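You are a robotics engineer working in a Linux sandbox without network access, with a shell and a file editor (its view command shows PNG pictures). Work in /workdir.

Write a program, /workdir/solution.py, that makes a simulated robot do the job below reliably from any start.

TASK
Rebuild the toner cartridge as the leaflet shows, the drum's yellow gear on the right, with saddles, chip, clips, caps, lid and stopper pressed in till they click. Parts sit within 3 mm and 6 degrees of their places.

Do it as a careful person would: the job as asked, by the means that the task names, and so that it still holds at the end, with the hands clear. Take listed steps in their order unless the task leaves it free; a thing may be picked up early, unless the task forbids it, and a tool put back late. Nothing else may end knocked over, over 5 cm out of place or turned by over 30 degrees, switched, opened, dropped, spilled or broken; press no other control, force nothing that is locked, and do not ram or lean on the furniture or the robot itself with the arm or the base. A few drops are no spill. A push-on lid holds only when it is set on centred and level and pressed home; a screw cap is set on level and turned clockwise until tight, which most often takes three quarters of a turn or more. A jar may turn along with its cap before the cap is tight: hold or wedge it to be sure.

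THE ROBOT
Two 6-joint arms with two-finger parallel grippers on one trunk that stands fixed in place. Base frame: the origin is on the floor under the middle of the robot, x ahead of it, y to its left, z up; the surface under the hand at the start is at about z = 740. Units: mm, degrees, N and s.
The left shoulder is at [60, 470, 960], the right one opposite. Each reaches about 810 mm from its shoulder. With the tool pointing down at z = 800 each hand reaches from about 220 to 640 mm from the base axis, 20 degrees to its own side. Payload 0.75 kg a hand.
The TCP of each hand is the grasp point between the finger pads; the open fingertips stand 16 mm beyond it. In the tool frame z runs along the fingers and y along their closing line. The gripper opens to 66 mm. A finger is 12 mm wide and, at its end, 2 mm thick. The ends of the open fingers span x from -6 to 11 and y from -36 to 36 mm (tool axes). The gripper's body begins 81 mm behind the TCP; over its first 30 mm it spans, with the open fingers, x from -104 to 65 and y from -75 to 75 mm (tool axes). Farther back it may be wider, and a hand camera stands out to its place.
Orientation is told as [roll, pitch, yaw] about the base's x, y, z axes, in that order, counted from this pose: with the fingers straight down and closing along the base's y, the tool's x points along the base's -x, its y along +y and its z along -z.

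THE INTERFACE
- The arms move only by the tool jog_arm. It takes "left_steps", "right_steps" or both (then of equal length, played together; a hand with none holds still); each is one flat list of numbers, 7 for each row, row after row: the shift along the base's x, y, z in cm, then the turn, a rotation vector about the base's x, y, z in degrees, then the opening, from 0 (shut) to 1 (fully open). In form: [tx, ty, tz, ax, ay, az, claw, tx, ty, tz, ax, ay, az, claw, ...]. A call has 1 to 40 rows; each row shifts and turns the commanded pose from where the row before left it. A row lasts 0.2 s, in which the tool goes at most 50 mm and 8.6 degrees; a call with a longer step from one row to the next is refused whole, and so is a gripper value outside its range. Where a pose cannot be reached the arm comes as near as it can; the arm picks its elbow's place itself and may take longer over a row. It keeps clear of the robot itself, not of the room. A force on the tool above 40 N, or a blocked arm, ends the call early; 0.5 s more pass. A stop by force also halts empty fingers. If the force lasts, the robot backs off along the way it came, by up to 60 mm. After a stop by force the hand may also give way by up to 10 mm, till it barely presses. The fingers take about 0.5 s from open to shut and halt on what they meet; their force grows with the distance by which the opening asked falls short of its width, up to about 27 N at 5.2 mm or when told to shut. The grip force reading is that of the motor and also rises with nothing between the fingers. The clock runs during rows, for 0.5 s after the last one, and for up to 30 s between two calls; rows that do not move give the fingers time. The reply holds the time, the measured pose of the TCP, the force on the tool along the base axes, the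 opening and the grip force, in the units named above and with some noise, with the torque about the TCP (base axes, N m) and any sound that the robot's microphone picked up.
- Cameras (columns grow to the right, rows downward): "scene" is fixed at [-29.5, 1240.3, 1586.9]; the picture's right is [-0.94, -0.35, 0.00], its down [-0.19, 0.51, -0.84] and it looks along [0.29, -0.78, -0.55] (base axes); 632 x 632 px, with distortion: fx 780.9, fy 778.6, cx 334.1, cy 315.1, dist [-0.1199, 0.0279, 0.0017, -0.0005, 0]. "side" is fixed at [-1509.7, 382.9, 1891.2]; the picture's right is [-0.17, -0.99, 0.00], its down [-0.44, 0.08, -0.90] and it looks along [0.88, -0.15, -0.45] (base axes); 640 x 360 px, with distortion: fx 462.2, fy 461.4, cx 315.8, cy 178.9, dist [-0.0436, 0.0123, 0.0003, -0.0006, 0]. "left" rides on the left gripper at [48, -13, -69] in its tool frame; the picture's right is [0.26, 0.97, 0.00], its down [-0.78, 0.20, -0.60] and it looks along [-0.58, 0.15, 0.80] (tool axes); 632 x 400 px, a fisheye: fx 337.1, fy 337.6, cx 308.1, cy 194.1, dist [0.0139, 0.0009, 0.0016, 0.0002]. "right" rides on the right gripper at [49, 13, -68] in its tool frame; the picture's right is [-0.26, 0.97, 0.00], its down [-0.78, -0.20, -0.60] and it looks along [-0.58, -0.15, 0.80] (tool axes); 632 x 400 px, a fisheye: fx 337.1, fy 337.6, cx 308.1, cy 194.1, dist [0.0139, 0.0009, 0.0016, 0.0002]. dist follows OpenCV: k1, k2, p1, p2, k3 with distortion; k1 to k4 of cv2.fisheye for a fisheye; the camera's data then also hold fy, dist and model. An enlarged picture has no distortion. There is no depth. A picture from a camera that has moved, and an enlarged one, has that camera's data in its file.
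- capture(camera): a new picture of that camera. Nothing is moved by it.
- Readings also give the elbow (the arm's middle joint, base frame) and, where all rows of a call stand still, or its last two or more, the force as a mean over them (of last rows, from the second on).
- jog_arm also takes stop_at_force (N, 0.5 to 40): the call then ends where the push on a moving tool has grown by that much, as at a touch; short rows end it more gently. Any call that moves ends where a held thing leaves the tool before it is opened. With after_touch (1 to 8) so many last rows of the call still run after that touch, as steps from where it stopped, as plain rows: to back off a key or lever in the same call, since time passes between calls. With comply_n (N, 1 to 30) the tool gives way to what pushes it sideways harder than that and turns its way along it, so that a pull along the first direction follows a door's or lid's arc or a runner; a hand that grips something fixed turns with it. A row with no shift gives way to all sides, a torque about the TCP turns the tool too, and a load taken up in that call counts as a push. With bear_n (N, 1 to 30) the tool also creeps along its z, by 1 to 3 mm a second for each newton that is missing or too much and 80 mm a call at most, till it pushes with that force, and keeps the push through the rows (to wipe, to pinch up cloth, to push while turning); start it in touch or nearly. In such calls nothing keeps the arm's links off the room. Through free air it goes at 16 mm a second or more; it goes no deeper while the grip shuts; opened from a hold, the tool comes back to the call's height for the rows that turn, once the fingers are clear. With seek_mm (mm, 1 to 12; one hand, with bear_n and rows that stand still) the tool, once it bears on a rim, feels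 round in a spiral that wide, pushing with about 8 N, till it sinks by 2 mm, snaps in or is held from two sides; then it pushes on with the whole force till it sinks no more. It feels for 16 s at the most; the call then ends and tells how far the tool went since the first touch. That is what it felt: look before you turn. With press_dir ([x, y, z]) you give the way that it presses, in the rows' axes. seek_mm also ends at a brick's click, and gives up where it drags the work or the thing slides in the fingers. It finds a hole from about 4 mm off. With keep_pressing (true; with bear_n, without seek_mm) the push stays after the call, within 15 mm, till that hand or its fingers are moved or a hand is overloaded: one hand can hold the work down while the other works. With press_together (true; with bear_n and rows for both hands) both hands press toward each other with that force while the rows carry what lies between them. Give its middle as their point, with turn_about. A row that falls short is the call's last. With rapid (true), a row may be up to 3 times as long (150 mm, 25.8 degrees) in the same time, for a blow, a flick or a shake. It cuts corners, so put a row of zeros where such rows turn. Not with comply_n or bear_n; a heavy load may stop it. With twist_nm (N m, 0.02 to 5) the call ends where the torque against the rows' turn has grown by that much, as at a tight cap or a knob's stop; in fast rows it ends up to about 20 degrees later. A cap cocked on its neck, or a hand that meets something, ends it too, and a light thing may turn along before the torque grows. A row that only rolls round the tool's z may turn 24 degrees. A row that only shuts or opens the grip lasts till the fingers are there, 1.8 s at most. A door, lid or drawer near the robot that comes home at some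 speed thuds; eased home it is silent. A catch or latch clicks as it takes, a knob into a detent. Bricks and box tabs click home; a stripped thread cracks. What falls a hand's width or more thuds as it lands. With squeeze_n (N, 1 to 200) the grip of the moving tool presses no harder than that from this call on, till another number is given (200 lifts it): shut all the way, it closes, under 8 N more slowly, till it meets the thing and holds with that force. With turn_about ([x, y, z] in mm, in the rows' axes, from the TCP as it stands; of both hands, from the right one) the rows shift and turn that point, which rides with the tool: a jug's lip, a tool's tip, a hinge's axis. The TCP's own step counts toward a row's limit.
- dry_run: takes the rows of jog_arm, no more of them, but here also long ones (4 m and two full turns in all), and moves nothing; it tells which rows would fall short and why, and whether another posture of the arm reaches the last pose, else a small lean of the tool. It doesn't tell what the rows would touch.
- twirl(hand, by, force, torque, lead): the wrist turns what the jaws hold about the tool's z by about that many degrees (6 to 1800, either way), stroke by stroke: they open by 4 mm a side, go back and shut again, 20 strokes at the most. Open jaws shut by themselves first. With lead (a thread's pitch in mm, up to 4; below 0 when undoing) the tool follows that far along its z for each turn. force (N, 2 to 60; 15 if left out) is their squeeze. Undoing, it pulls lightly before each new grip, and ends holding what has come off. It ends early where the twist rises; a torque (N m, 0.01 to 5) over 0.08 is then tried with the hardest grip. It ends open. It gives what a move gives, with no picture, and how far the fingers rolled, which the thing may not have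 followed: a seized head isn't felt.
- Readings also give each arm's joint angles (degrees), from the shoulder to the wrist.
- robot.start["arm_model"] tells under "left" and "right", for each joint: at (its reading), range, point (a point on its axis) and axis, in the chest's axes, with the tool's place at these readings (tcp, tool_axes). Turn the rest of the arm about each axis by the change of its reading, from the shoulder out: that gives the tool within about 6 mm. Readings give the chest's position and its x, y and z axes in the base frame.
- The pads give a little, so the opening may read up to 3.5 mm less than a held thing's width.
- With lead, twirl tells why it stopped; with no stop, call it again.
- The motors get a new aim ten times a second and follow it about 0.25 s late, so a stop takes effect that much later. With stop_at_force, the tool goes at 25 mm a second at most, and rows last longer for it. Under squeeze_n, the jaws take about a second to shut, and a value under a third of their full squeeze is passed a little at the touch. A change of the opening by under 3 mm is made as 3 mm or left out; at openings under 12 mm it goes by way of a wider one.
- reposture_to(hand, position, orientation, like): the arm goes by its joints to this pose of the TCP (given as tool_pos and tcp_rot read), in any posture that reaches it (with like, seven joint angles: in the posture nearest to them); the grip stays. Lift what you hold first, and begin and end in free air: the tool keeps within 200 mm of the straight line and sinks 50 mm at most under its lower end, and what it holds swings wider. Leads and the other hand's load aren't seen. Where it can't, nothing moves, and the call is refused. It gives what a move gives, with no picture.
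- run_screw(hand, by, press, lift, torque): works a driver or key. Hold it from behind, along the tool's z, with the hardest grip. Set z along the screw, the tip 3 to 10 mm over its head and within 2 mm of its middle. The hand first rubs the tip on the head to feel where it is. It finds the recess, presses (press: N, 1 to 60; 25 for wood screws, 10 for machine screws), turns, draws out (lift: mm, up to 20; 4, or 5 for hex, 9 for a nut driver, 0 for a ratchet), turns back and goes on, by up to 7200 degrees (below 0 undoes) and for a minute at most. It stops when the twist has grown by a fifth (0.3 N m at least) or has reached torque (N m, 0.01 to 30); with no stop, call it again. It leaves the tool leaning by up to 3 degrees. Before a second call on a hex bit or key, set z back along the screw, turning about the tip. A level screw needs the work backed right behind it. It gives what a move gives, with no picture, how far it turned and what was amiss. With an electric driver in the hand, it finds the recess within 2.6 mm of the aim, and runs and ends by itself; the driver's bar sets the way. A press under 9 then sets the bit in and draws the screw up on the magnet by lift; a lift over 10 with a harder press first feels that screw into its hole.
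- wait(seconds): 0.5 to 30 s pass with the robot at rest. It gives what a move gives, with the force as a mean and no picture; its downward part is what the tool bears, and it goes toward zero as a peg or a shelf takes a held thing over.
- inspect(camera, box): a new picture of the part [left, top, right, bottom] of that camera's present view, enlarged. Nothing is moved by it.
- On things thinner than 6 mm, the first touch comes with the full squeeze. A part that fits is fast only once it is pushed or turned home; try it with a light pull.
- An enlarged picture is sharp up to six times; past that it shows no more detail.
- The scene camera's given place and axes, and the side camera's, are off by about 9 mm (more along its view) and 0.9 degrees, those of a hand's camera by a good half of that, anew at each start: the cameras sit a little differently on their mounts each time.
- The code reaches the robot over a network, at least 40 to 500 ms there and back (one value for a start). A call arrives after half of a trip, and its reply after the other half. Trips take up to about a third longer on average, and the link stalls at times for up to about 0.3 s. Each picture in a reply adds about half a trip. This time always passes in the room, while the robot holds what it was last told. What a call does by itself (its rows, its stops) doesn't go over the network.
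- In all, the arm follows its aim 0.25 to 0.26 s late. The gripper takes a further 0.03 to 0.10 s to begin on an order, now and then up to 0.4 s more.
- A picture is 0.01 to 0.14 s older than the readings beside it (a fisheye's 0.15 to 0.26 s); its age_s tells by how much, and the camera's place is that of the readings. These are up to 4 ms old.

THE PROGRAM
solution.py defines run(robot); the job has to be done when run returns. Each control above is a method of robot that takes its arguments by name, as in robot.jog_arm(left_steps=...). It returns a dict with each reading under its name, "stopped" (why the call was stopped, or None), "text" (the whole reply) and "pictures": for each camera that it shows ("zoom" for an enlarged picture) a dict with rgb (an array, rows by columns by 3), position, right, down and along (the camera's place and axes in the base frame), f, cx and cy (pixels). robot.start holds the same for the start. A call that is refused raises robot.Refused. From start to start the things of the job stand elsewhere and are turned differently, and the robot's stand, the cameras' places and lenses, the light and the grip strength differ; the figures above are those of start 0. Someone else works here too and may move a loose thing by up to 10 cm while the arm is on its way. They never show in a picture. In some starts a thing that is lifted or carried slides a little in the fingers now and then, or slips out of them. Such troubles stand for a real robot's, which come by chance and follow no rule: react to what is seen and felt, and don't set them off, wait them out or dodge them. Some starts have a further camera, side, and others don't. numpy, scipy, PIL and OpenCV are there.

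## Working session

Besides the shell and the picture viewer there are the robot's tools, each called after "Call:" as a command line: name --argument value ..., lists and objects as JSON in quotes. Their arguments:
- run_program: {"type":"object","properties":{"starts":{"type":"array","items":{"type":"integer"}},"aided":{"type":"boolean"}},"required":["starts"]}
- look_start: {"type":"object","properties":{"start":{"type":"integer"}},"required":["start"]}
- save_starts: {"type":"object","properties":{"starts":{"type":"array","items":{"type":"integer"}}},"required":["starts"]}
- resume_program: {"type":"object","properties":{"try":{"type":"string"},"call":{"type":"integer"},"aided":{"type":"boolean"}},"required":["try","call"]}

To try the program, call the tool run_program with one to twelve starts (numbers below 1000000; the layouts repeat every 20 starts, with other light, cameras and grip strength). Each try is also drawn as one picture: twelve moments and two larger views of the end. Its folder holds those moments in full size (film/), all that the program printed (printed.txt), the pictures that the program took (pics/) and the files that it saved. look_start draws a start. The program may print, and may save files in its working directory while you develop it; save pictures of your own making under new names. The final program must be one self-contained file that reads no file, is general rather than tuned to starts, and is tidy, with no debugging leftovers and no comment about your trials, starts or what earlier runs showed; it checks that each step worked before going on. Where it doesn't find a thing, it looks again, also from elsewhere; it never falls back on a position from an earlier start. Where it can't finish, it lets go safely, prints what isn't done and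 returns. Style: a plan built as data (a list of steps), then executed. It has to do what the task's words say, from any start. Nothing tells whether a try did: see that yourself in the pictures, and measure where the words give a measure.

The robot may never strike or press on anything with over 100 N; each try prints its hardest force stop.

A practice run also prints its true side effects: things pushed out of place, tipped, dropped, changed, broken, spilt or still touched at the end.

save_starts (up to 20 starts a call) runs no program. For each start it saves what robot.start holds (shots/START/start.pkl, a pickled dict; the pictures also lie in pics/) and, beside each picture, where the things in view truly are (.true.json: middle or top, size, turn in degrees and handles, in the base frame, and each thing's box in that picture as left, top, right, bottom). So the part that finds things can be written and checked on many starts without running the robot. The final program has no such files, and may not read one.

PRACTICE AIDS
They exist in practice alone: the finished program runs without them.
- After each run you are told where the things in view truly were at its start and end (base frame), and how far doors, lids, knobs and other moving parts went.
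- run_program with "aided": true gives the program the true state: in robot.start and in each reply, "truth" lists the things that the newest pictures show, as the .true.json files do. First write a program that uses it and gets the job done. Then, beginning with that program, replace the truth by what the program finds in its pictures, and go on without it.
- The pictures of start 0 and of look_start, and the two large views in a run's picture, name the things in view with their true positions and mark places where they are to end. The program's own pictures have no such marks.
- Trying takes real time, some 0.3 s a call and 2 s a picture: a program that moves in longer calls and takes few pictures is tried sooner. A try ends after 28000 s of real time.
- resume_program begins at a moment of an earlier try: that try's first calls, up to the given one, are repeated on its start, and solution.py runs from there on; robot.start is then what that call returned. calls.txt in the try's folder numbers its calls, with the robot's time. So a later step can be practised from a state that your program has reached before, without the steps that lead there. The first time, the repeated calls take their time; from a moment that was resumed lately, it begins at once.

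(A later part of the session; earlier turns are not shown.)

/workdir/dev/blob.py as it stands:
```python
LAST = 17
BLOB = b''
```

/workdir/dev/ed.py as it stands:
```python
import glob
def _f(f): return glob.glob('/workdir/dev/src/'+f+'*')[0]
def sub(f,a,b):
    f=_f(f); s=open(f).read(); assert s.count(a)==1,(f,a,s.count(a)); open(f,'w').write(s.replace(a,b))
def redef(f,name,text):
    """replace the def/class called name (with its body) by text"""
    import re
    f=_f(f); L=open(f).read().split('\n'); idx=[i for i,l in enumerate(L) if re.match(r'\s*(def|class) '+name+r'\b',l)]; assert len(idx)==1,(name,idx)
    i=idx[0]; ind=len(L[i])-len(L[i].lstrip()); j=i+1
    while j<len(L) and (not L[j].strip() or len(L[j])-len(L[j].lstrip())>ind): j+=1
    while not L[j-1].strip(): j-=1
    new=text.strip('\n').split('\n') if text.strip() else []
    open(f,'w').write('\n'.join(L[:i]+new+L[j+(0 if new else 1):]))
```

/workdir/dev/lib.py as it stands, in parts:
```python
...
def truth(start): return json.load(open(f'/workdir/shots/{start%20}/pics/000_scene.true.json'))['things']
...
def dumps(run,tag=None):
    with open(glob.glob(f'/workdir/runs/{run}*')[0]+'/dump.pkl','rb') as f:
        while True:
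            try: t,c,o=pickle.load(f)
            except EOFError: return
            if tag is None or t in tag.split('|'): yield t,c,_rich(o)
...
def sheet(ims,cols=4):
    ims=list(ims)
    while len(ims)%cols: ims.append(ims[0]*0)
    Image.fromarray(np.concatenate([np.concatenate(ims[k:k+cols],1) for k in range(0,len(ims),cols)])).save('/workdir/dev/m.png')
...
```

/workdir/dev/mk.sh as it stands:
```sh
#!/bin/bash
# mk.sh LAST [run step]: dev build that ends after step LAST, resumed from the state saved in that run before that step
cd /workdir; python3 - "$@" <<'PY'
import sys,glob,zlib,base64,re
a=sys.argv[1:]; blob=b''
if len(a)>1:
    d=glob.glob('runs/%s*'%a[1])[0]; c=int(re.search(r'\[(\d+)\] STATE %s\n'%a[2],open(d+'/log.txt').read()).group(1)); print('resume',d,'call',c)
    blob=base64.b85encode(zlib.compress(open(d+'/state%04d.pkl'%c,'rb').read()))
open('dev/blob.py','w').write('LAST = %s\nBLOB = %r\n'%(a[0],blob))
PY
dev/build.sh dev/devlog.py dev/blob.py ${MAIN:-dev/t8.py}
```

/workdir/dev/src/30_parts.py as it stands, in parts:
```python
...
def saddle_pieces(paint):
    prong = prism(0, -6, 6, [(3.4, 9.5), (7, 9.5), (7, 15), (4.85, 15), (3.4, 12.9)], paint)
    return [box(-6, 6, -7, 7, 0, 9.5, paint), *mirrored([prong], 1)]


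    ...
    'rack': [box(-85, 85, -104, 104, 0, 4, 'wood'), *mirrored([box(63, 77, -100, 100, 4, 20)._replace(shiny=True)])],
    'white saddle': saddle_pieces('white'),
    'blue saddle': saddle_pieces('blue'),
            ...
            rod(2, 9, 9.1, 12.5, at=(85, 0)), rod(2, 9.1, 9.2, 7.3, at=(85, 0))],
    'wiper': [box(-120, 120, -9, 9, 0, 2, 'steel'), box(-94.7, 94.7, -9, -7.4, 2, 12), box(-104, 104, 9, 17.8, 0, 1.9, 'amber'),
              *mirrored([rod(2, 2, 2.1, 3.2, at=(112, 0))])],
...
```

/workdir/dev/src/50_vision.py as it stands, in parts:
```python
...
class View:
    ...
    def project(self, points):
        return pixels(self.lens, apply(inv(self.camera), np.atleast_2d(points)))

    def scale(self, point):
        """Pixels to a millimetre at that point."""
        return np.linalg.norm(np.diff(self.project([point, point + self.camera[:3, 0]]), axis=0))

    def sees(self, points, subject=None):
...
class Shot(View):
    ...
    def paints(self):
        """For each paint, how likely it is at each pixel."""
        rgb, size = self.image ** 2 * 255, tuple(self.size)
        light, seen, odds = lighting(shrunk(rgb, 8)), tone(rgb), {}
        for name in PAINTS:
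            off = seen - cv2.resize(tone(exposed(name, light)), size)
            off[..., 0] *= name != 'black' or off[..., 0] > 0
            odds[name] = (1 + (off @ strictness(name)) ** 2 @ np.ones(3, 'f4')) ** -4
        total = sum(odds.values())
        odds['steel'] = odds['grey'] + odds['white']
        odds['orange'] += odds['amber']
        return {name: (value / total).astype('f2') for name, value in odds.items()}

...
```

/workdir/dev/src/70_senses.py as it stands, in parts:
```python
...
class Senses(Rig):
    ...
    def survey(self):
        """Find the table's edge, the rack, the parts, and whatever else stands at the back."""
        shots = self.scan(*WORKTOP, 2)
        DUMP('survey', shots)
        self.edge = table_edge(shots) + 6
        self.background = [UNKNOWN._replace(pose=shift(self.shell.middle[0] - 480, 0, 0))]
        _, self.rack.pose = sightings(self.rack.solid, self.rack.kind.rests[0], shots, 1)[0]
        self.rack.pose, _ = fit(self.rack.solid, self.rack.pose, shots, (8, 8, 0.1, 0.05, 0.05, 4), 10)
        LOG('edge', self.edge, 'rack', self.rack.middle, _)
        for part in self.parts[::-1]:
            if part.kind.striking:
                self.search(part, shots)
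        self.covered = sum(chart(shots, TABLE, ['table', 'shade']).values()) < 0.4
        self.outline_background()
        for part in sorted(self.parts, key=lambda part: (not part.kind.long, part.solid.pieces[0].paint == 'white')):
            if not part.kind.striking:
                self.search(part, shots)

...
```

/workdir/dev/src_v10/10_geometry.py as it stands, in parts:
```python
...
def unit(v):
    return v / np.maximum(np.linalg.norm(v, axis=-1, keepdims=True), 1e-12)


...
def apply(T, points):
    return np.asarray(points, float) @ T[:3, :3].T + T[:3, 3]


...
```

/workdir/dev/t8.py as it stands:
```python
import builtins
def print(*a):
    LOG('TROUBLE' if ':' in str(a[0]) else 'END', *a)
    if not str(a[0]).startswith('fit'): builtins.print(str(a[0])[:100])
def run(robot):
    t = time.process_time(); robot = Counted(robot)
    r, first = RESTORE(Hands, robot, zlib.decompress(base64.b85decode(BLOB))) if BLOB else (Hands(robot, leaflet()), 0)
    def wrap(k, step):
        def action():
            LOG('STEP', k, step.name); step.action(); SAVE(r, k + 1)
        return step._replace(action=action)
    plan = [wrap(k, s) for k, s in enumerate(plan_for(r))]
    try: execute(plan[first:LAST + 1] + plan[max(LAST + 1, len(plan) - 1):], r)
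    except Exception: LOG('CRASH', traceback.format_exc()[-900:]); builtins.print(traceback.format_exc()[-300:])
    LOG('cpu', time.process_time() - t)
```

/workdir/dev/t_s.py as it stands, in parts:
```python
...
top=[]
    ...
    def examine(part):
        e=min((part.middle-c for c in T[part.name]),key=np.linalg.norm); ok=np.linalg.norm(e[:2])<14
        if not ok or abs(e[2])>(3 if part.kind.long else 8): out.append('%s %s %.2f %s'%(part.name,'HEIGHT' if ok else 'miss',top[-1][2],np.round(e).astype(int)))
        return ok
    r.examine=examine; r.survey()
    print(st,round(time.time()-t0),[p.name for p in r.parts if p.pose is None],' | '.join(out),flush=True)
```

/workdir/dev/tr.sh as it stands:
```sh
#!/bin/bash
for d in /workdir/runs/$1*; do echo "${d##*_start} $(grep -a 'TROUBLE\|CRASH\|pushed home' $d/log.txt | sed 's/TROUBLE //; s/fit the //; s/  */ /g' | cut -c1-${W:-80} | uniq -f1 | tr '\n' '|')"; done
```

View /workdir/dev/m.png

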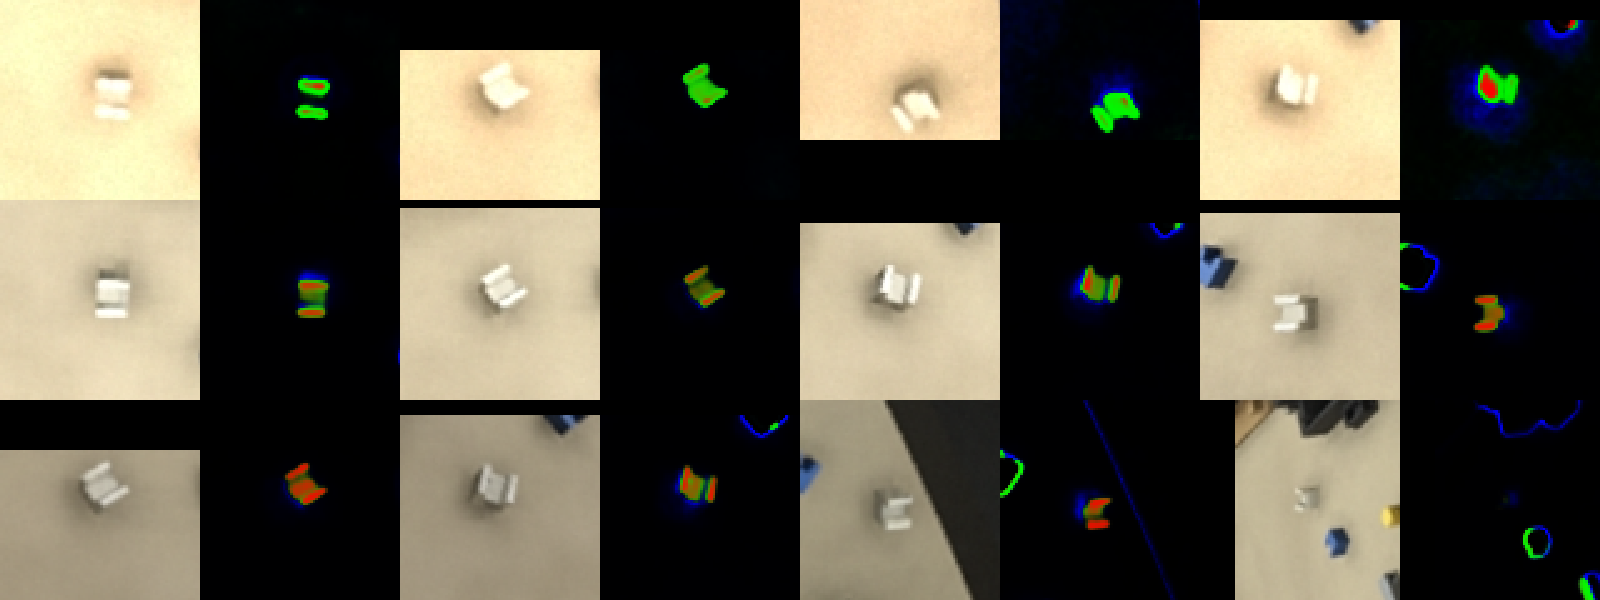

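```bash
cd /workdir; export OMP_NUM_THREADS=1 OPENBLAS_NUM_THREADS=1; python3 - <<'E'
exec(open('/workdir/dev/ed.py').read())
sub('50',"odds['steel'] =","odds['pale'] =")
sub('30',"0, 2, 'steel')","0, 2, 'pale')")
sub('30',"saddle_pieces('white')","saddle_pieces('pale')")
sub('70',"part.solid.pieces[0].paint == 'white'","part.solid.pieces[0].paint == 'pale'")
E
grep -n steel dev/src/*; cp dev/t_s.py dev/t_s2.py; python3 - <<'E'
s=open('/workdir/dev/t_s2.py').read()
s=s.replace("        return ok\n","        if ok and not part.kind.long and (top[-1][2]<.55 or 'white' in part.name): out.append('%s=%.2f'%(part.name,top[-1][2]))\n        return ok\n")
open('/workdir/dev/t_s2.py','w').write(s)
E
(python3 dev/t_s2.py 0 > dev/o0.txt 2>&1 &  python3 dev/t_s2.py 1 > dev/o1.txt 2>&1; wait); cat dev/o0.txt dev/o1.txt | cut -c1-170
```

```text
143 18 [] white saddle=0.83
122 18 [] white saddle=0.90
120 17 [] white saddle=0.91
115 18 [] white saddle=0.86
113 18 [] white saddle=0.83
123 18 [] white saddle=0.81
109 18 [] white saddle=0.89
106 18 ['wiper'] wiper miss 1.26 [-11  10   0] | wiper miss 1.09 [ 10 -22   0] | wiper miss 0.98 [-34  46   0] | wiper miss 0.78 [ 34 -58   0] | white saddle miss 0.82 [-
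104 18 [] white saddle=0.83
101 19 [] white saddle=0.87
95 17 [] white saddle=0.75
93 19 [] white saddle=0.83
138 19 [] drum HEIGHT 1.30 [-4 -2 -4] | white saddle=0.84
117 17 [] white saddle=0.90
100 21 [] white saddle=0.87
97 18 [] white saddle=0.90
89 18 [] white saddle=0.85
87 17 [] cap=0.55 | clip=0.38 | clip=0.36 | white saddle=0.87
84 17 [] white saddle=0.88
103 17 [] white saddle=0.88
118 18 [] white saddle=0.85
82 17 [] white saddle=0.83
80 17 [] white saddle=0.92
77 17 [] white saddle=0.90
75 18 [] white saddle=0.82
73 18 [] white saddle=0.87
85 17 [] white saddle=0.84
78 17 [] white saddle=0.83
71 17 [] white saddle=0.93
69 17 [] white saddle=0.90
67 17 ['wiper'] wiper miss 1.18 [ -2 -15   0] | wiper miss 0.95 [-10 -53   0] | wiper miss 0.92 [ 7 26  0] | wiper miss 0.79 [ 88 307   0] | white saddle=0.82
128 18 [] white saddle=0.92
121 18 [] white saddle=0.87
116 18 [] white saddle=0.88
114 17 [] white saddle=0.65
112 18 [] white saddle=0.85
130 18 [] white saddle=0.86
111 17 [] white saddle=0.91
108 18 ['auger'] auger miss 1.09 [  7 -14  -1] | auger miss 1.03 [ 18 -58   0] | auger miss 0.94 [-3 22  0] | auger miss 0.73 [  6 -14 -16] | auger miss 0.67 [ 28 -97  -1
105 17 [] chip miss 0.69 [  8 -14   7] | white saddle=0.84
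102 17 [] white saddle=0.87
96 18 [] white saddle=0.91
94 18 [] white saddle=0.62
92 19 [] white saddle=0.82
119 17 [] white saddle=0.89
107 20 [] drum miss 1.52 [ 10 -10   0] | drum HEIGHT 0.91 [  1 -12  16] | white saddle=0.90
99 19 [] clip=0.54 | clip=0.44 | white saddle=0.95
91 18 [] white saddle=0.88
88 19 [] white saddle=0.86
86 17 [] white saddle=0.87
110 17 [] white saddle=0.89
90 17 [] white saddle=0.87
98 17 [] white saddle=0.86
81 17 [] white saddle=0.85
79 17 [] white saddle=0.87
76 17 [] white saddle=0.85
74 17 [] white saddle=0.61
83 18 [] white saddle=0.87
72 17 [] white saddle=0.79
70 17 [] white saddle=0.89
68 18 [] white saddle=0.94
66 17 [] white saddle=0.88
```

```bash
cd /workdir; grep -a -A2 "candidate clip 0.[0-4]" runs/04[4-9]*/log.txt runs/05*/log.txt 2>/dev/null | grep -a -v 'fits\|matches' | sed 's/  */ /g' | cut -c1-140; cat > dev/t_w.py <<'E'
exec(open('/workdir/dev/lib.py').read())
ims=[]
for run in ('049_start87','049_start99'):
    t,c,shots=next(dumps(run,'survey'))
    for th in truth(int(run.split('start')[1])):
      if 'clip' in th['name']:
        P=np.array(th['centre'],float)
        best=sorted([s for s in shots if s.sees(P[None])[0]],key=lambda s:np.linalg.norm(s.eye-P))[:4]
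        for s in best:
            u,v=s.project(P)[0].astype(int); a=np.pad(s.lens['rgb'],((40,40),(40,40),(0,0)))[v:v+80,u:u+80]
            pw=[np.pad(s.paints[n].astype('f4'),40)[v:v+80,u:u+80] for n in('yellow','amber','table')]
            b=(np.stack(pw,-1)*255).astype('u1')
            ims+= [cv2.resize(x,None,fx=2.5,fy=2.5,interpolation=0) for x in(a,b)]
        while len(ims)%8: ims.append(ims[0]*0)
sheet(ims,8)
E
python3 dev/t_w.py
```

```text
runs/044_start71/log.txt:[144] candidate clip 0.46 [387.5 -17.5 746.95]
--
runs/049_start103/log.txt:[142] candidate clip 0.35 [405. -62.5 746.95]
--
runs/049_start87/log.txt:[138] candidate clip 0.23 [335. -37.5 746.95]
--
runs/049_start87/log.txt:[140] candidate clip 0.18 [387.5 -27.5 746.95]
--
runs/049_start99/log.txt:[136] candidate clip 0.36 [432.5 80. 746.95]
--
runs/049_start99/log.txt:[138] candidate clip 0.25 [350. -67.5 746.95]
```

View /workdir/dev/m.png

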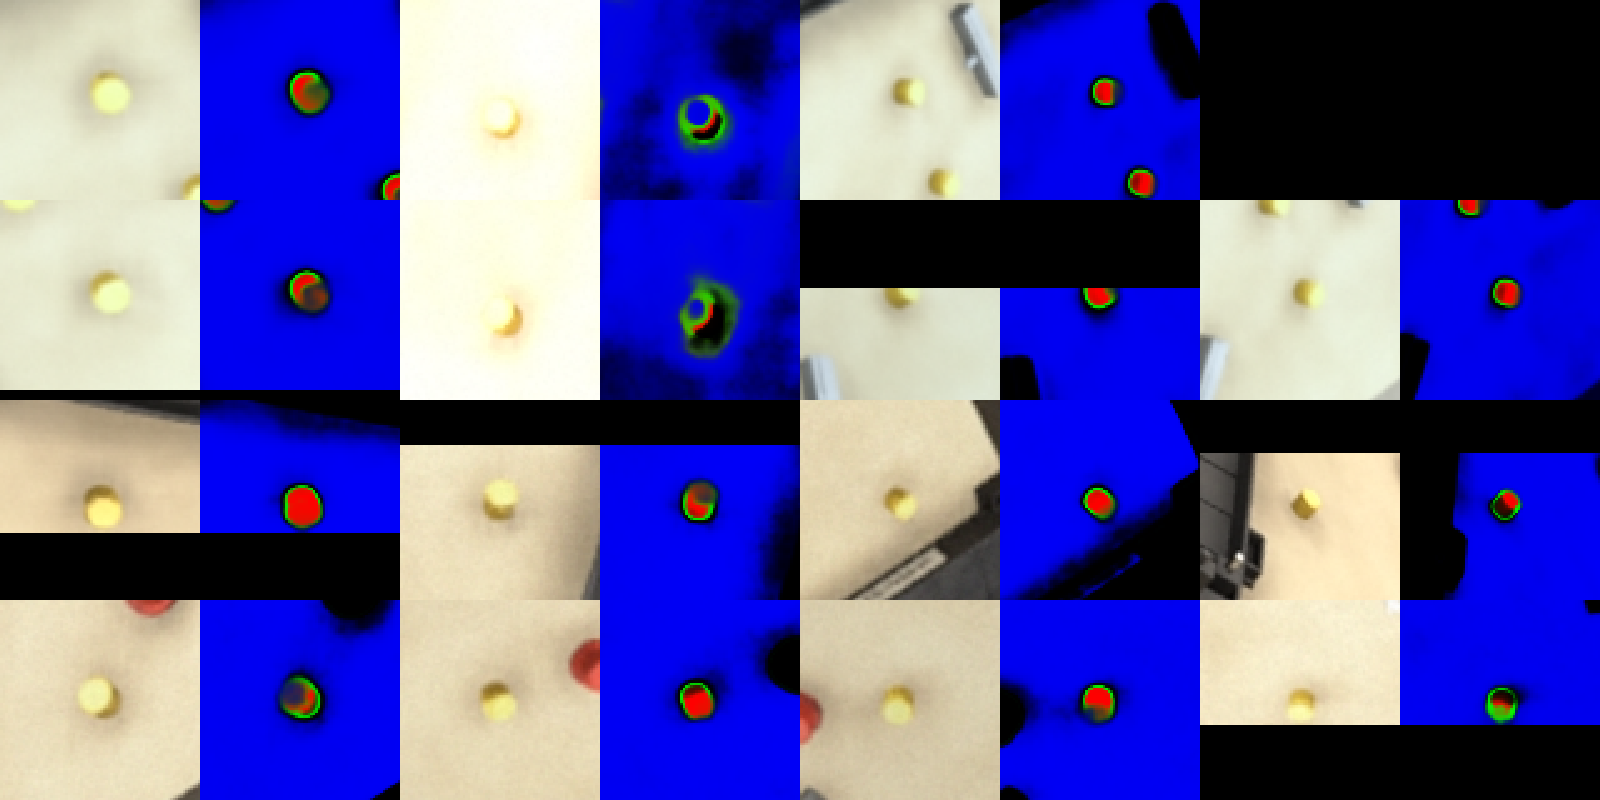

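```bash
cd /workdir; export OMP_NUM_THREADS=1 OPENBLAS_NUM_THREADS=1; python3 dev/smoke.py x; dev/mk.sh 17; cp -r dev/src dev/src_v11; df -h /workdir | tail -1
```

```text
2171 solution.py
/dev/vda        252G   26G   56G  32% /
```

Call:
run_program --starts '[134,124,125,126,127,129,131,132,133,135]'

```text
start 134: the program ran to its end; ended at 2839 s after 891 calls; force stops 0; side effects: none; picture: runs/054_start134/film.png
truly, at the start (base frame, mm): cartridge shell middle [559.0, 19.0, 763.0], turned -70.0 degrees; charge roller middle [493.0, 311.0, 762.0], turned -74.0 degrees; toner auger middle [543.0, 325.0, 763.0], turned -74.0 degrees; developer roller middle [593.0, 339.0, 763.0], turned -74.0 degrees; imaging drum middle [643.0, 353.0, 768.0], turned -74.0 degrees; drum wiper middle [425.0, -326.0, 746.0], turned -88.0 degrees; drum cover middle [629.0, -349.0, 745.0], turned -97.0 degrees; white roller saddle middle [421.0, 148.0, 747.0], turned -99.0 degrees; wiper clip middle [409.0, 20.0, 746.0], turned -57.0 degrees; bearing cap middle [345.0, 23.0, 746.0], turned 125.0 degrees; blue roller saddle middle [390.0, 105.0, 746.0], turned -43.0 degrees; wiper clip middle [400.0, -145.0, 746.0], turned 7.0 degrees; bearing cap middle [333.0, -159.0, 746.0], turned 111.0 degrees; counter chip middle [402.0, -25.0, 751.0], turned -77.0 degrees; hopper lid middle [509.0, -358.0, 750.0], turned 76.0 degrees; hopper stopper middle [357.0, -290.0, 750.0], turned 24.0 degrees
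truly, at the end (base frame, mm): cartridge shell middle [411.0, 1.0, 763.0], turned -88.0 degrees; charge roller middle [392.0, 0.0, 756.0], turned 92.0 degrees; toner auger middle [459.0, 3.0, 756.0], turned 92.0 degrees; developer roller middle [424.0, 1.0, 767.0], turned -88.0 degrees; imaging drum middle [403.0, 1.0, 772.0], turned -88.0 degrees; drum wiper middle [376.0, 0.0, 776.0], turned -88.0 degrees; drum cover middle [412.0, 1.0, 790.0], turned -88.0 degrees; white roller saddle middle [389.0, 108.0, 751.0], turned 92.0 degrees; wiper clip middle [376.0, -112.0, 779.0], turned -145.0 degrees; bearing cap middle [416.0, -127.0, 790.0], turned -88.0 degrees; blue roller saddle middle [395.0, -108.0, 751.0], turned 92.0 degrees; wiper clip middle [369.0, 112.0, 779.0], turned 7.0 degrees; bearing cap middle [408.0, 128.0, 790.0], turned -88.0 degrees; counter chip middle [349.0, 69.0, 755.0], turned 91.0 degrees; hopper lid middle [459.0, 2.0, 777.0], turned -88.0 degrees; hopper stopper middle [462.0, -83.0, 781.0], turned -166.0 degrees
The cartridge is rebuilt.

start 124: the program ran to its end; ended at 3377 s after 993 calls; force stops 0; side effects: none; picture: runs/054_start124/film.png
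truly, at the start (base frame, mm): cartridge shell middle [548.0, -11.0, 763.0], turned -90.0 degrees; charge roller middle [445.0, 256.0, 762.0], turned -69.0 degrees; toner auger middle [494.0, 274.0, 763.0], turned -69.0 degrees; developer roller middle [543.0, 292.0, 763.0], turned -69.0 degrees; imaging drum middle [591.0, 311.0, 768.0], turned -69.0 degrees; drum wiper middle [421.0, -317.0, 746.0], turned -96.0 degrees; drum cover middle [704.0, -394.0, 745.0], turned -138.0 degrees; white roller saddle middle [430.0, 85.0, 746.0], turned -15.0 degrees; wiper clip middle [425.0, -26.0, 746.0], turned -22.0 degrees; bearing cap middle [344.0, 110.0, 746.0], turned -43.0 degrees; blue roller saddle middle [388.0, 33.0, 746.0], turned -7.0 degrees; wiper clip middle [445.0, -107.0, 746.0], turned 63.0 degrees; bearing cap middle [394.0, -104.0, 746.0], turned -85.0 degrees; counter chip middle [372.0, -11.0, 744.0], turned -129.0 degrees; hopper lid middle [497.0, -297.0, 750.0], turned 84.0 degrees; hopper stopper middle [354.0, -185.0, 750.0], turned -89.0 degrees
truly, at the end (base frame, mm): cartridge shell middle [411.0, -2.0, 763.0], turned -92.0 degrees; charge roller middle [393.0, -1.0, 756.0], turned 89.0 degrees; toner auger middle [460.0, -2.0, 756.0], turned 88.0 degrees; developer roller middle [425.0, -2.0, 767.0], turned 88.0 degrees; imaging drum middle [404.0, -2.0, 772.0], turned -92.0 degrees; drum wiper middle [377.0, 0.0, 776.0], turned -91.0 degrees; drum cover middle [413.0, -1.0, 790.0], turned -92.0 degrees; wiper clip middle [370.0, -113.0, 779.0], turned 179.0 degrees; bearing cap middle [416.0, 126.0, 790.0], turned 89.0 degrees; blue roller saddle middle [390.0, -109.0, 751.0], turned 88.0 degrees; wiper clip middle [376.0, 111.0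, 779.0], turned -122.0 degrees; bearing cap middle [409.0, -129.0, 790.0], turned -92.0 degrees; counter chip middle [354.0, 70.0, 755.0], turned 88.0 degrees; hopper lid middle [460.0, -3.0, 777.0], turned -91.0 degrees; hopper stopper middle [458.0, -88.0, 781.0], turned 164.0 degrees; roller rest middle [518.0, 283.0, 754.0], turned -69.0 degrees
The cartridge is rebuilt.

start 125: the program ran to its end; ended at 2800 s after 858 calls; force stops 0; side effects: none; picture: runs/054_start125/film.png
truly, at the start (base frame, mm): cartridge shell middle [464.0, -24.0, 763.0], turned -84.0 degrees; charge roller middle [371.0, 257.0, 762.0], turned -86.0 degrees; toner auger middle [423.0, 261.0, 763.0], turned -86.0 degrees; developer roller middle [475.0, 264.0, 763.0], turned -86.0 degrees; imaging drum middle [527.0, 267.0, 768.0], turned -86.0 degrees; drum wiper middle [334.0, -360.0, 746.0], turned -90.0 degrees; drum cover middle [542.0, -319.0, 745.0], turned -111.0 degrees; white roller saddle middle [271.0, 96.0, 746.0], turned -162.0 degrees; wiper clip middle [349.0, -80.0, 746.0], turned -97.0 degrees; bearing cap middle [271.0, 5.0, 746.0], turned -54.0 degrees; blue roller saddle middle [291.0, -42.0, 746.0], turned -87.0 degrees; wiper clip middle [411.0, -185.0, 746.0], turned 174.0 degrees; bearing cap middle [329.0, -166.0, 746.0], turned 94.0 degrees; counter chip middle [355.0, 37.0, 744.0], turned -174.0 degrees; hopper lid middle [390.0, -378.0, 750.0], turned -93.0 degrees; hopper stopper middle [282.0, -107.0, 750.0], turned -51.0 degrees
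truly, at the end (base frame, mm): cartridge shell middle [400.0, -12.0, 763.0], turned -90.0 degrees; charge roller middle [382.0, -13.0, 756.0], turned 90.0 degrees; toner auger middle [449.0, -12.0, 756.0], turned 90.0 degrees; developer roller middle [414.0, -12.0, 767.0], turned 90.0 degrees; imaging drum middle [393.0, -12.0, 772.0], turned -90.0 degrees; drum wiper middle [366.0, -12.0, 776.0], turned -90.0 degrees; drum cover middle [402.0, -11.0, 790.0], turned 90.0 degrees; white roller saddle middle [382.0, 96.0, 751.0], turned -90.0 degrees; wiper clip middle [362.0, 100.0, 779.0], turned -105.0 degrees; bearing cap middle [401.0, 115.0, 790.0], turned 90.0 degrees; blue roller saddle middle [382.0, -120.0, 751.0], turned 90.0 degrees; wiper clip middle [362.0, -124.0, 779.0], turned 106.0 degrees; bearing cap middle [401.0, -140.0, 790.0], turned -90.0 degrees; counter chip middle [341.0, 58.0, 755.0], turned 90.0 degrees; hopper lid middle [449.0, -12.0, 777.0], turned -90.0 degrees; hopper stopper middle [449.0, -97.0, 781.0], turned -168.0 degrees
The cartridge is rebuilt.

start 126: the program ran to its end; ended at 3006 s after 946 calls; force stops 0; side effects: none; picture: runs/054_start126/film.png
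truly, at the start (base frame, mm): cartridge shell middle [520.0, -105.0, 763.0], turned -86.0 degrees; charge roller middle [358.0, 265.0, 762.0], turned -119.0 degrees; toner auger middle [403.0, 240.0, 763.0], turned -119.0 degrees; developer roller middle [448.0, 214.0, 763.0], turned -119.0 degrees; imaging drum middle [494.0, 189.0, 768.0], turned -119.0 degrees; drum wiper middle [340.0, -514.0, 746.0], turned -58.0 degrees; drum cover middle [589.0, -422.0, 745.0], turned 85.0 degrees; white roller saddle middle [389.0, 16.0, 746.0], turned 137.0 degrees; wiper clip middle [408.0, -189.0, 746.0], turned 62.0 degrees; bearing cap middle [304.0, -5.0, 746.0], turned -75.0 degrees; blue roller saddle middle [405.0, -100.0, 747.0], turned -66.0 degrees; wiper clip middle [391.0, -263.0, 746.0], turned 98.0 degrees; bearing cap middle [328.0, -138.0, 746.0], turned -164.0 degrees; counter chip middle [410.0, -151.0, 751.0], turned -65.0 degrees; hopper lid middle [487.0, -394.0, 750.0], turned -89.0 degrees; hopper stopper middle [274.0, -291.0, 750.0], turned 113.0 degrees
truly, at the end (base frame, mm): cartridge shell middle [406.0, -82.0, 763.0], turned -91.0 degrees; charge roller middle [388.0, -82.0, 756.0], turned 89.0 degrees; toner auger middle [455.0, -82.0, 756.0], turned 89.0 degrees; imaging drum middle [399.0, -82.0, 772.0], turned -91.0 degrees; drum wiper middle [372.0, -81.0, 776.0], turned -91.0 degrees; drum cover middle [408.0, -81.0, 790.0], turned 89.0 degrees; white roller saddle middle [389.0, 26.0, 751.0], turned -91.0 degrees; wiper clip middle [366.0, -193.0, 779.0], turned -15.0 degrees; bearing cap middle [405.0, -209.0, 790.0], turned -91.0 degrees; blue roller saddle middle [386.0, -190.0, 751.0], turned 89.0 degrees; wiper clip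 middle [369.0, 31.0, 779.0], turned -80.0 degrees; bearing cap middle [409.0, 46.0, 790.0], turned 89.0 degrees; counter chip middle [348.0, -11.0, 755.0], turned -92.0 degrees; hopper lid middle [455.0, -83.0, 777.0], turned -91.0 degrees; hopper stopper middle [453.0, -168.0, 781.0], turned 125.0 degrees; roller rest middle [424.0, 228.0, 754.0], turned -119.0 degrees
The cartridge is rebuilt.

start 127: the program ran to its end; ended at 3517 s after 1004 calls; force stops 0; side effects: none; picture: runs/054_start127/film.png
truly, at the start (base frame, mm): cartridge shell middle [494.0, 40.0, 763.0], turned -90.0 degrees; charge roller middle [378.0, 335.0, 762.0], turned -76.0 degrees; toner auger middle [429.0, 348.0, 763.0], turned -76.0 degrees; developer roller middle [479.0, 360.0, 763.0], turned -76.0 degrees; imaging drum middle [646.0, 413.0, 752.0], turned -76.0 degrees; drum wiper middle [629.0, -275.0, 746.0], turned -101.0 degrees; drum cover middle [513.0, -287.0, 745.0], turned -95.0 degrees; white roller saddle middle [268.0, 106.0, 746.0], turned 26.0 degrees; wiper clip middle [383.0, -22.0, 746.0], turned 160.0 degrees; bearing cap middle [317.0, 53.0, 746.0], turned 54.0 degrees; blue roller saddle middle [338.0, 144.0, 746.0], turned 51.0 degrees; wiper clip middle [329.0, -34.0, 746.0], turned -36.0 degrees; bearing cap middle [382.0, -77.0, 746.0], turned 106.0 degrees; counter chip middle [386.0, 140.0, 744.0], turned 94.0 degrees; hopper lid middle [417.0, -246.0, 750.0], turned 83.0 degrees; hopper stopper middle [331.0, -164.0, 750.0], turned -88.0 degrees
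truly, at the end (base frame, mm): cartridge shell middle [394.0, 36.0, 763.0], turned -89.0 degrees; charge roller middle [376.0, 36.0, 756.0], turned -89.0 degrees; toner auger middle [443.0, 37.0, 756.0], turned 91.0 degrees; developer roller middle [408.0, 36.0, 767.0], turned -89.0 degrees; imaging drum middle [386.0, 36.0, 772.0], turned -89.0 degrees; drum wiper middle [360.0, 36.0, 776.0], turned -89.0 degrees; drum cover middle [395.0, 36.0, 790.0], turned 91.0 degrees; white roller saddle middle [374.0, 144.0, 751.0], turned -89.0 degrees; wiper clip middle [358.0, -77.0, 779.0], turned 24.0 degrees; bearing cap middle [393.0, 164.0, 790.0], turned -89.0 degrees; blue roller saddle middle [378.0, -72.0, 751.0], turned 91.0 degrees; wiper clip middle [354.0, 147.0, 779.0], turned -44.0 degrees; bearing cap middle [397.0, -91.0, 790.0], turned -89.0 degrees; counter chip middle [333.0, 105.0, 755.0], turned -90.0 degrees; hopper lid middle [443.0, 37.0, 777.0], turned -89.0 degrees; hopper stopper middle [444.0, -48.0, 781.0], turned 61.0 degrees
The cartridge is rebuilt.

start 129: the program ran to its end; ended at 2838 s after 902 calls; force stops 0; side effects: none; picture: runs/054_start129/film.png
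truly, at the start (base frame, mm): cartridge shell middle [554.0, -23.0, 763.0], turned -85.0 degrees; charge roller middle [423.0, 253.0, 762.0], turned -80.0 degrees; toner auger middle [474.0, 262.0, 763.0], turned -80.0 degrees; developer roller middle [526.0, 272.0, 763.0], turned -80.0 degrees; imaging drum middle [577.0, 281.0, 768.0], turned -80.0 degrees; drum wiper middle [363.0, -390.0, 746.0], turned 101.0 degrees; drum cover middle [563.0, -356.0, 745.0], turned -74.0 degrees; white roller saddle middle [304.0, -51.0, 746.0], turned -94.0 degrees; wiper clip middle [351.0, -126.0, 746.0], turned 172.0 degrees; bearing cap middle [390.0, -4.0, 746.0], turned 175.0 degrees; blue roller saddle middle [431.0, 65.0, 746.0], turned 22.0 degrees; wiper clip middle [344.0, -186.0, 746.0], turned -178.0 degrees; bearing cap middle [285.0, -134.0, 746.0], turned -41.0 degrees; counter chip middle [373.0, -73.0, 744.0], turned 175.0 degrees; hopper lid middle [450.0, -309.0, 750.0], turned -90.0 degrees; hopper stopper middle [295.0, -326.0, 750.0], turned -164.0 degrees
truly, at the end (base frame, mm): cartridge shell middle [401.0, -13.0, 763.0], turned -91.0 degrees; charge roller middle [383.0, -13.0, 756.0], turned 89.0 degrees; toner auger middle [450.0, -14.0, 756.0], turned 89.0 degrees; developer roller middle [415.0, -15.0, 767.0], turned 89.0 degrees; imaging drum middle [393.0, -13.0, 772.0], turned -91.0 degrees; drum wiper middle [368.0, -13.0, 776.0], turned -91.0 degrees; drum cover middle [403.0, -13.0, 790.0], turned 89.0 degrees; wiper clip middle [361.0, -125.0, 779.0], turned 93.0 degrees; bearing cap middle [404.0, 114.0, 790.0], turned -91.0 degrees; blue roller saddle middle [381.0, -121.0, 751.0], turned 89.0 degrees; wiper clip middle [365.0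, 99.0, 779.0], turned 44.0 degrees; bearing cap middle [400.0, -141.0, 790.0], turned -91.0 degrees; counter chip middle [343.0, 57.0, 755.0], turned -91.0 degrees; hopper lid middle [450.0, -14.0, 777.0], turned -91.0 degrees; hopper stopper middle [449.0, -99.0, 781.0], turned -15.0 degrees; roller rest middle [500.0, 267.0, 754.0], turned -79.0 degrees
The cartridge is rebuilt.

start 131: the program ran to its end; ended at 3133 s after 1002 calls; force stops 0; side effects: none; picture: runs/054_start131/film.png
truly, at the start (base frame, mm): cartridge shell middle [543.0, 38.0, 763.0], turned -91.0 degrees; charge roller middle [338.0, 354.0, 762.0], turned -80.0 degrees; toner auger middle [389.0, 363.0, 763.0], turned -80.0 degrees; developer roller middle [440.0, 373.0, 763.0], turned -80.0 degrees; imaging drum middle [608.0, 417.0, 752.0], turned -71.0 degrees; drum wiper middle [310.0, -354.0, 746.0], turned 84.0 degrees; drum cover middle [612.0, -276.0, 745.0], turned -70.0 degrees; white roller saddle middle [372.0, 165.0, 746.0], turned 89.0 degrees; wiper clip middle [388.0, -19.0, 746.0], turned -44.0 degrees; bearing cap middle [328.0, 32.0, 746.0], turned 86.0 degrees; blue roller saddle middle [398.0, 102.0, 747.0], turned -93.0 degrees; wiper clip middle [441.0, -31.0, 746.0], turned 52.0 degrees; bearing cap middle [320.0, -50.0, 746.0], turned -171.0 degrees; counter chip middle [435.0, 40.0, 744.0], turned 110.0 degrees; hopper lid middle [486.0, -262.0, 750.0], turned -88.0 degrees; hopper stopper middle [286.0, -144.0, 750.0], turned 2.0 degrees
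truly, at the end (base frame, mm): cartridge shell middle [399.0, 55.0, 763.0], turned -91.0 degrees; charge roller middle [380.0, 56.0, 756.0], turned 89.0 degrees; toner auger middle [448.0, 54.0, 756.0], turned 89.0 degrees; developer roller middle [412.0, 55.0, 767.0], turned -91.0 degrees; imaging drum middle [391.0, 55.0, 772.0], turned -91.0 degrees; drum wiper middle [365.0, 56.0, 776.0], turned -91.0 degrees; drum cover middle [400.0, 55.0, 790.0], turned 89.0 degrees; white roller saddle middle [383.0, 163.0, 751.0], turned -91.0 degrees; wiper clip middle [358.0, -56.0, 779.0], turned -31.0 degrees; bearing cap middle [402.0, 182.0, 790.0], turned 89.0 degrees; blue roller saddle middle [378.0, -53.0, 751.0], turned 89.0 degrees; wiper clip middle [363.0, 167.0, 779.0], turned -33.0 degrees; bearing cap middle [397.0, -73.0, 790.0], turned -91.0 degrees; counter chip middle [341.0, 126.0, 755.0], turned 89.0 degrees; hopper lid middle [447.0, 54.0, 777.0], turned -91.0 degrees; hopper stopper middle [445.0, -31.0, 781.0], turned 135.0 degrees
The cartridge is rebuilt.

start 132: the program ran to its end; ended at 2977 s after 929 calls; force stops 0; side effects: none; picture: runs/054_start132/film.png
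truly, at the start (base frame, mm): cartridge shell middle [520.0, -69.0, 763.0], turned -80.0 degrees; charge roller middle [329.0, 313.0, 762.0], turned -109.0 degrees; toner auger middle [378.0, 296.0, 763.0], turned -109.0 degrees; developer roller middle [427.0, 279.0, 763.0], turned -109.0 degrees; imaging drum middle [547.0, 282.0, 752.0], turned -99.0 degrees; drum wiper middle [380.0, -414.0, 746.0], turned -79.0 degrees; drum cover middle [581.0, -451.0, 745.0], turned -116.0 degrees; white roller saddle middle [390.0, 126.0, 746.0], turned 118.0 degrees; wiper clip middle [343.0, -17.0, 746.0], turned -164.0 degrees; bearing cap middle [330.0, 36.0, 746.0], turned -71.0 degrees; blue roller saddle middle [431.0, 97.0, 746.0], turned -98.0 degrees; wiper clip middle [391.0, -169.0, 746.0], turned -92.0 degrees; bearing cap middle [403.0, -54.0, 746.0], turned -175.0 degrees; counter chip middle [313.0, -93.0, 744.0], turned 137.0 degrees; hopper lid middle [458.0, -372.0, 750.0], turned -90.0 degrees; hopper stopper middle [310.0, -223.0, 750.0], turned -88.0 degrees
truly, at the end (base frame, mm): cartridge shell middle [400.0, -3.0, 763.0], turned -91.0 degrees; charge roller middle [381.0, -3.0, 756.0], turned 89.0 degrees; toner auger middle [449.0, -4.0, 756.0], turned 89.0 degrees; developer roller middle [414.0, -4.0, 767.0], turned 89.0 degrees; imaging drum middle [393.0, -3.0, 772.0], turned -91.0 degrees; drum wiper middle [366.0, -2.0, 776.0], turned -91.0 degrees; drum cover middle [401.0, -4.0, 790.0], turned 89.0 degrees; white roller saddle middle [384.0, 105.0, 751.0], turned -91.0 degrees; wiper clip middle [364.0, 110.0, 779.0], turned -161.0 degrees; bearing cap middle [398.0, -131.0, 790.0], turned -91.0 degrees; blue roller saddle middle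 [379.0, -111.0, 751.0], turned 89.0 degrees; wiper clip middle [359.0, -114.0, 779.0], turned -167.0 degrees; bearing cap middle [404.0, 124.0, 790.0], turned 89.0 degrees; counter chip middle [342.0, 68.0, 755.0], turned -91.0 degrees; hopper lid middle [448.0, -4.0, 777.0], turned -91.0 degrees; hopper stopper middle [446.0, -89.0, 781.0], turned 180.0 degrees
The cartridge is rebuilt.

start 133: the program ran to its end; ended at 3394 s after 941 calls; force stops 0; side effects: none; picture: runs/054_start133/film.png
truly, at the start (base frame, mm): cartridge shell middle [501.0, -24.0, 763.0], turned -91.0 degrees; charge roller middle [453.0, 276.0, 762.0], turned -85.0 degrees; toner auger middle [505.0, 281.0, 763.0], turned -85.0 degrees; developer roller middle [557.0, 285.0, 763.0], turned -85.0 degrees; imaging drum middle [609.0, 290.0, 768.0], turned -85.0 degrees; drum wiper middle [380.0, -372.0, 746.0], turned 78.0 degrees; drum cover middle [618.0, -240.0, 745.0], turned -88.0 degrees; white roller saddle middle [283.0, 87.0, 746.0], turned 4.0 degrees; wiper clip middle [382.0, -100.0, 746.0], turned -101.0 degrees; bearing cap middle [323.0, 128.0, 746.0], turned 93.0 degrees; blue roller saddle middle [427.0, 135.0, 746.0], turned -101.0 degrees; wiper clip middle [390.0, -196.0, 746.0], turned -16.0 degrees; bearing cap middle [306.0, -41.0, 746.0], turned -128.0 degrees; counter chip middle [393.0, 33.0, 744.0], turned 166.0 degrees; hopper lid middle [463.0, -343.0, 750.0], turned -90.0 degrees; hopper stopper middle [353.0, -195.0, 750.0], turned 95.0 degrees
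truly, at the end (base frame, mm): cartridge shell middle [397.0, -1.0, 763.0], turned -91.0 degrees; charge roller middle [378.0, -1.0, 756.0], turned 89.0 degrees; toner auger middle [445.0, -2.0, 756.0], turned 89.0 degrees; developer roller middle [410.0, -1.0, 767.0], turned 89.0 degrees; imaging drum middle [389.0, 0.0, 772.0], turned -91.0 degrees; drum wiper middle [363.0, 1.0, 776.0], turned -91.0 degrees; drum cover middle [399.0, -1.0, 790.0], turned -91.0 degrees; wiper clip middle [356.0, -112.0, 779.0], turned 180.0 degrees; bearing cap middle [395.0, -128.0, 790.0], turned 89.0 degrees; blue roller saddle middle [376.0, -108.0, 751.0], turned 89.0 degrees; wiper clip middle [361.0, 112.0, 779.0], turned 179.0 degrees; bearing cap middle [401.0, 127.0, 790.0], turned -91.0 degrees; counter chip middle [339.0, 71.0, 755.0], turned 90.0 degrees; hopper lid middle [445.0, -2.0, 777.0], turned -91.0 degrees; hopper stopper middle [444.0, -87.0, 781.0], turned -15.0 degrees; roller rest middle [530.0, 283.0, 754.0], turned -85.0 degrees
The cartridge is rebuilt.

start 135: the program ran to its end; ended at 3670 s after 1155 calls; force stops 0; side effects: none; picture: runs/054_start135/film.png
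truly, at the start (base frame, mm): cartridge shell middle [532.0, 32.0, 763.0], turned -78.0 degrees; charge roller middle [398.0, 347.0, 762.0], turned -88.0 degrees; toner auger middle [450.0, 348.0, 763.0], turned -88.0 degrees; developer roller middle [502.0, 350.0, 763.0], turned -88.0 degrees; imaging drum middle [554.0, 351.0, 768.0], turned -88.0 degrees; drum wiper middle [401.0, -197.0, 746.0], turned 88.0 degrees; drum cover middle [614.0, -369.0, 745.0], turned 91.0 degrees; white roller saddle middle [382.0, 150.0, 746.0], turned -145.0 degrees; wiper clip middle [312.0, -38.0, 746.0], turned -30.0 degrees; bearing cap middle [329.0, 123.0, 746.0], turned 24.0 degrees; blue roller saddle middle [395.0, 102.0, 747.0], turned -71.0 degrees; wiper clip middle [358.0, -211.0, 746.0], turned -165.0 degrees; bearing cap middle [321.0, 40.0, 746.0], turned -20.0 degrees; counter chip middle [393.0, 34.0, 744.0], turned -5.0 degrees; hopper lid middle [460.0, -260.0, 750.0], turned -90.0 degrees; hopper stopper middle [289.0, -103.0, 750.0], turned -9.0 degrees
truly, at the end (base frame, mm): cartridge shell middle [396.0, 26.0, 763.0], turned -88.0 degrees; charge roller middle [378.0, 26.0, 756.0], turned -88.0 degrees; toner auger middle [445.0, 28.0, 756.0], turned 92.0 degrees; developer roller middle [410.0, 27.0, 767.0], turned 92.0 degrees; imaging drum middle [389.0, 26.0, 772.0], turned -88.0 degrees; drum wiper middle [362.0, 25.0, 776.0], turned -88.0 degrees; drum cover middle [398.0, 26.0, 790.0], turned 92.0 degrees; wiper clip middle [354.0, 137.0, 779.0], turned -149.0 degrees; bearing cap middle [393.0, 153.0, 790.0], turned -89.0 degrees; blue roller saddle middle [381.0, -83.0, 751.0], turned 92.0 degrees; wiper clip middle [361.0, -87.0,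 779.0], turned -71.0 degrees; bearing cap middle [401.0, -102.0, 790.0], turned 91.0 degrees; counter chip middle [335.0, 94.0, 755.0], turned -88.0 degrees; hopper lid middle [445.0, 27.0, 777.0], turned -88.0 degrees; hopper stopper middle [447.0, -58.0, 781.0], turned -12.0 degrees; roller rest middle [481.0, 350.0, 754.0], turned -88.0 degrees
The cartridge is rebuilt.
```

```bash
cd /workdir; export OMP_NUM_THREADS=1 OPENBLAS_NUM_THREADS=1; W=120 dev/tr.sh 054; python3 dev/presses.py 054 | grep 'no click'; cat > dev/t_w.py <<'E'
exec(open('/workdir/dev/lib.py').read())
ims=[]
for st in (134,124,125,126,127,129,131,132):
    got=[]
    for t,c,o in dumps('054_start%d'%st,'shell'):
        for name,shot,p0,p in o:
            P=apply(p,np.array([-69.85,-73,20.])); n=-p[:3,1]
            q=unit(shot.eye-P)@n
            if c>450 and q>.2 and shot.sees(P[None]+n*3)[0]: got.append((q*shot.scale(P),shot,P))
    if got:
        _,shot,P=max(got,key=lambda g:g[0]); u,v=shot.project(P)[0].astype(int); r=int(28*shot.scale(P))
        a=np.pad(shot.lens['rgb'],((r,r),(r,r),(0,0)))[v:v+2*r,u:u+2*r]; a=cv2.resize(a,(250,250)); cv2.putText(a,str(st),(3,14),0,.5,(255,0,255)); ims.append(a)
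sheet(ims,4)
E
python3 dev/t_w.py
```

```text
124 [622] lid: the lid is not where it was|
125 
126 [202] chip: the cap is not where it was|
127 [634] lid: the lid is not where it was|
129 
131 [834] cap: the hand met something at the cap|
132 
133 
134 [688] pushed home stopper True [ 0.22 -0.59 0.45]|
135 [604] lid: the lid is not where it was|[692] lid: the lid cannot be made out in the hand|[713] lid: the lid is not where it was|[801] wiper: the wiper is not where it was|[967] pushed home cap True [-0.34 0.39 0.99]|[1057] clip: the clip is not where it was|
   no click cap 054/124[820] [ 0.22 -0.16] 4.02 1.3 0.0 -0.1 -0.2 -0.2 -0.2
   no click cap 054/126[805] [-1.11  0.87] 6.92 6.8 6.7
   no click cap 054/135[944] [1.13 1.43] 6.95 7.0 5.5
   no click lid 054/135[666] [0.8  1.58] 5.01 4.0 3.9
   no click lid 054/135[684] [-2.49  0.42] 5.6 4.5 4.2
   no click stopper 054/134[663] [-0.39  0.52] 5.58 5.2 5.0
   no click white saddle 054/131[387] [0.03 0.24] 4.47 4.5 4.4
```

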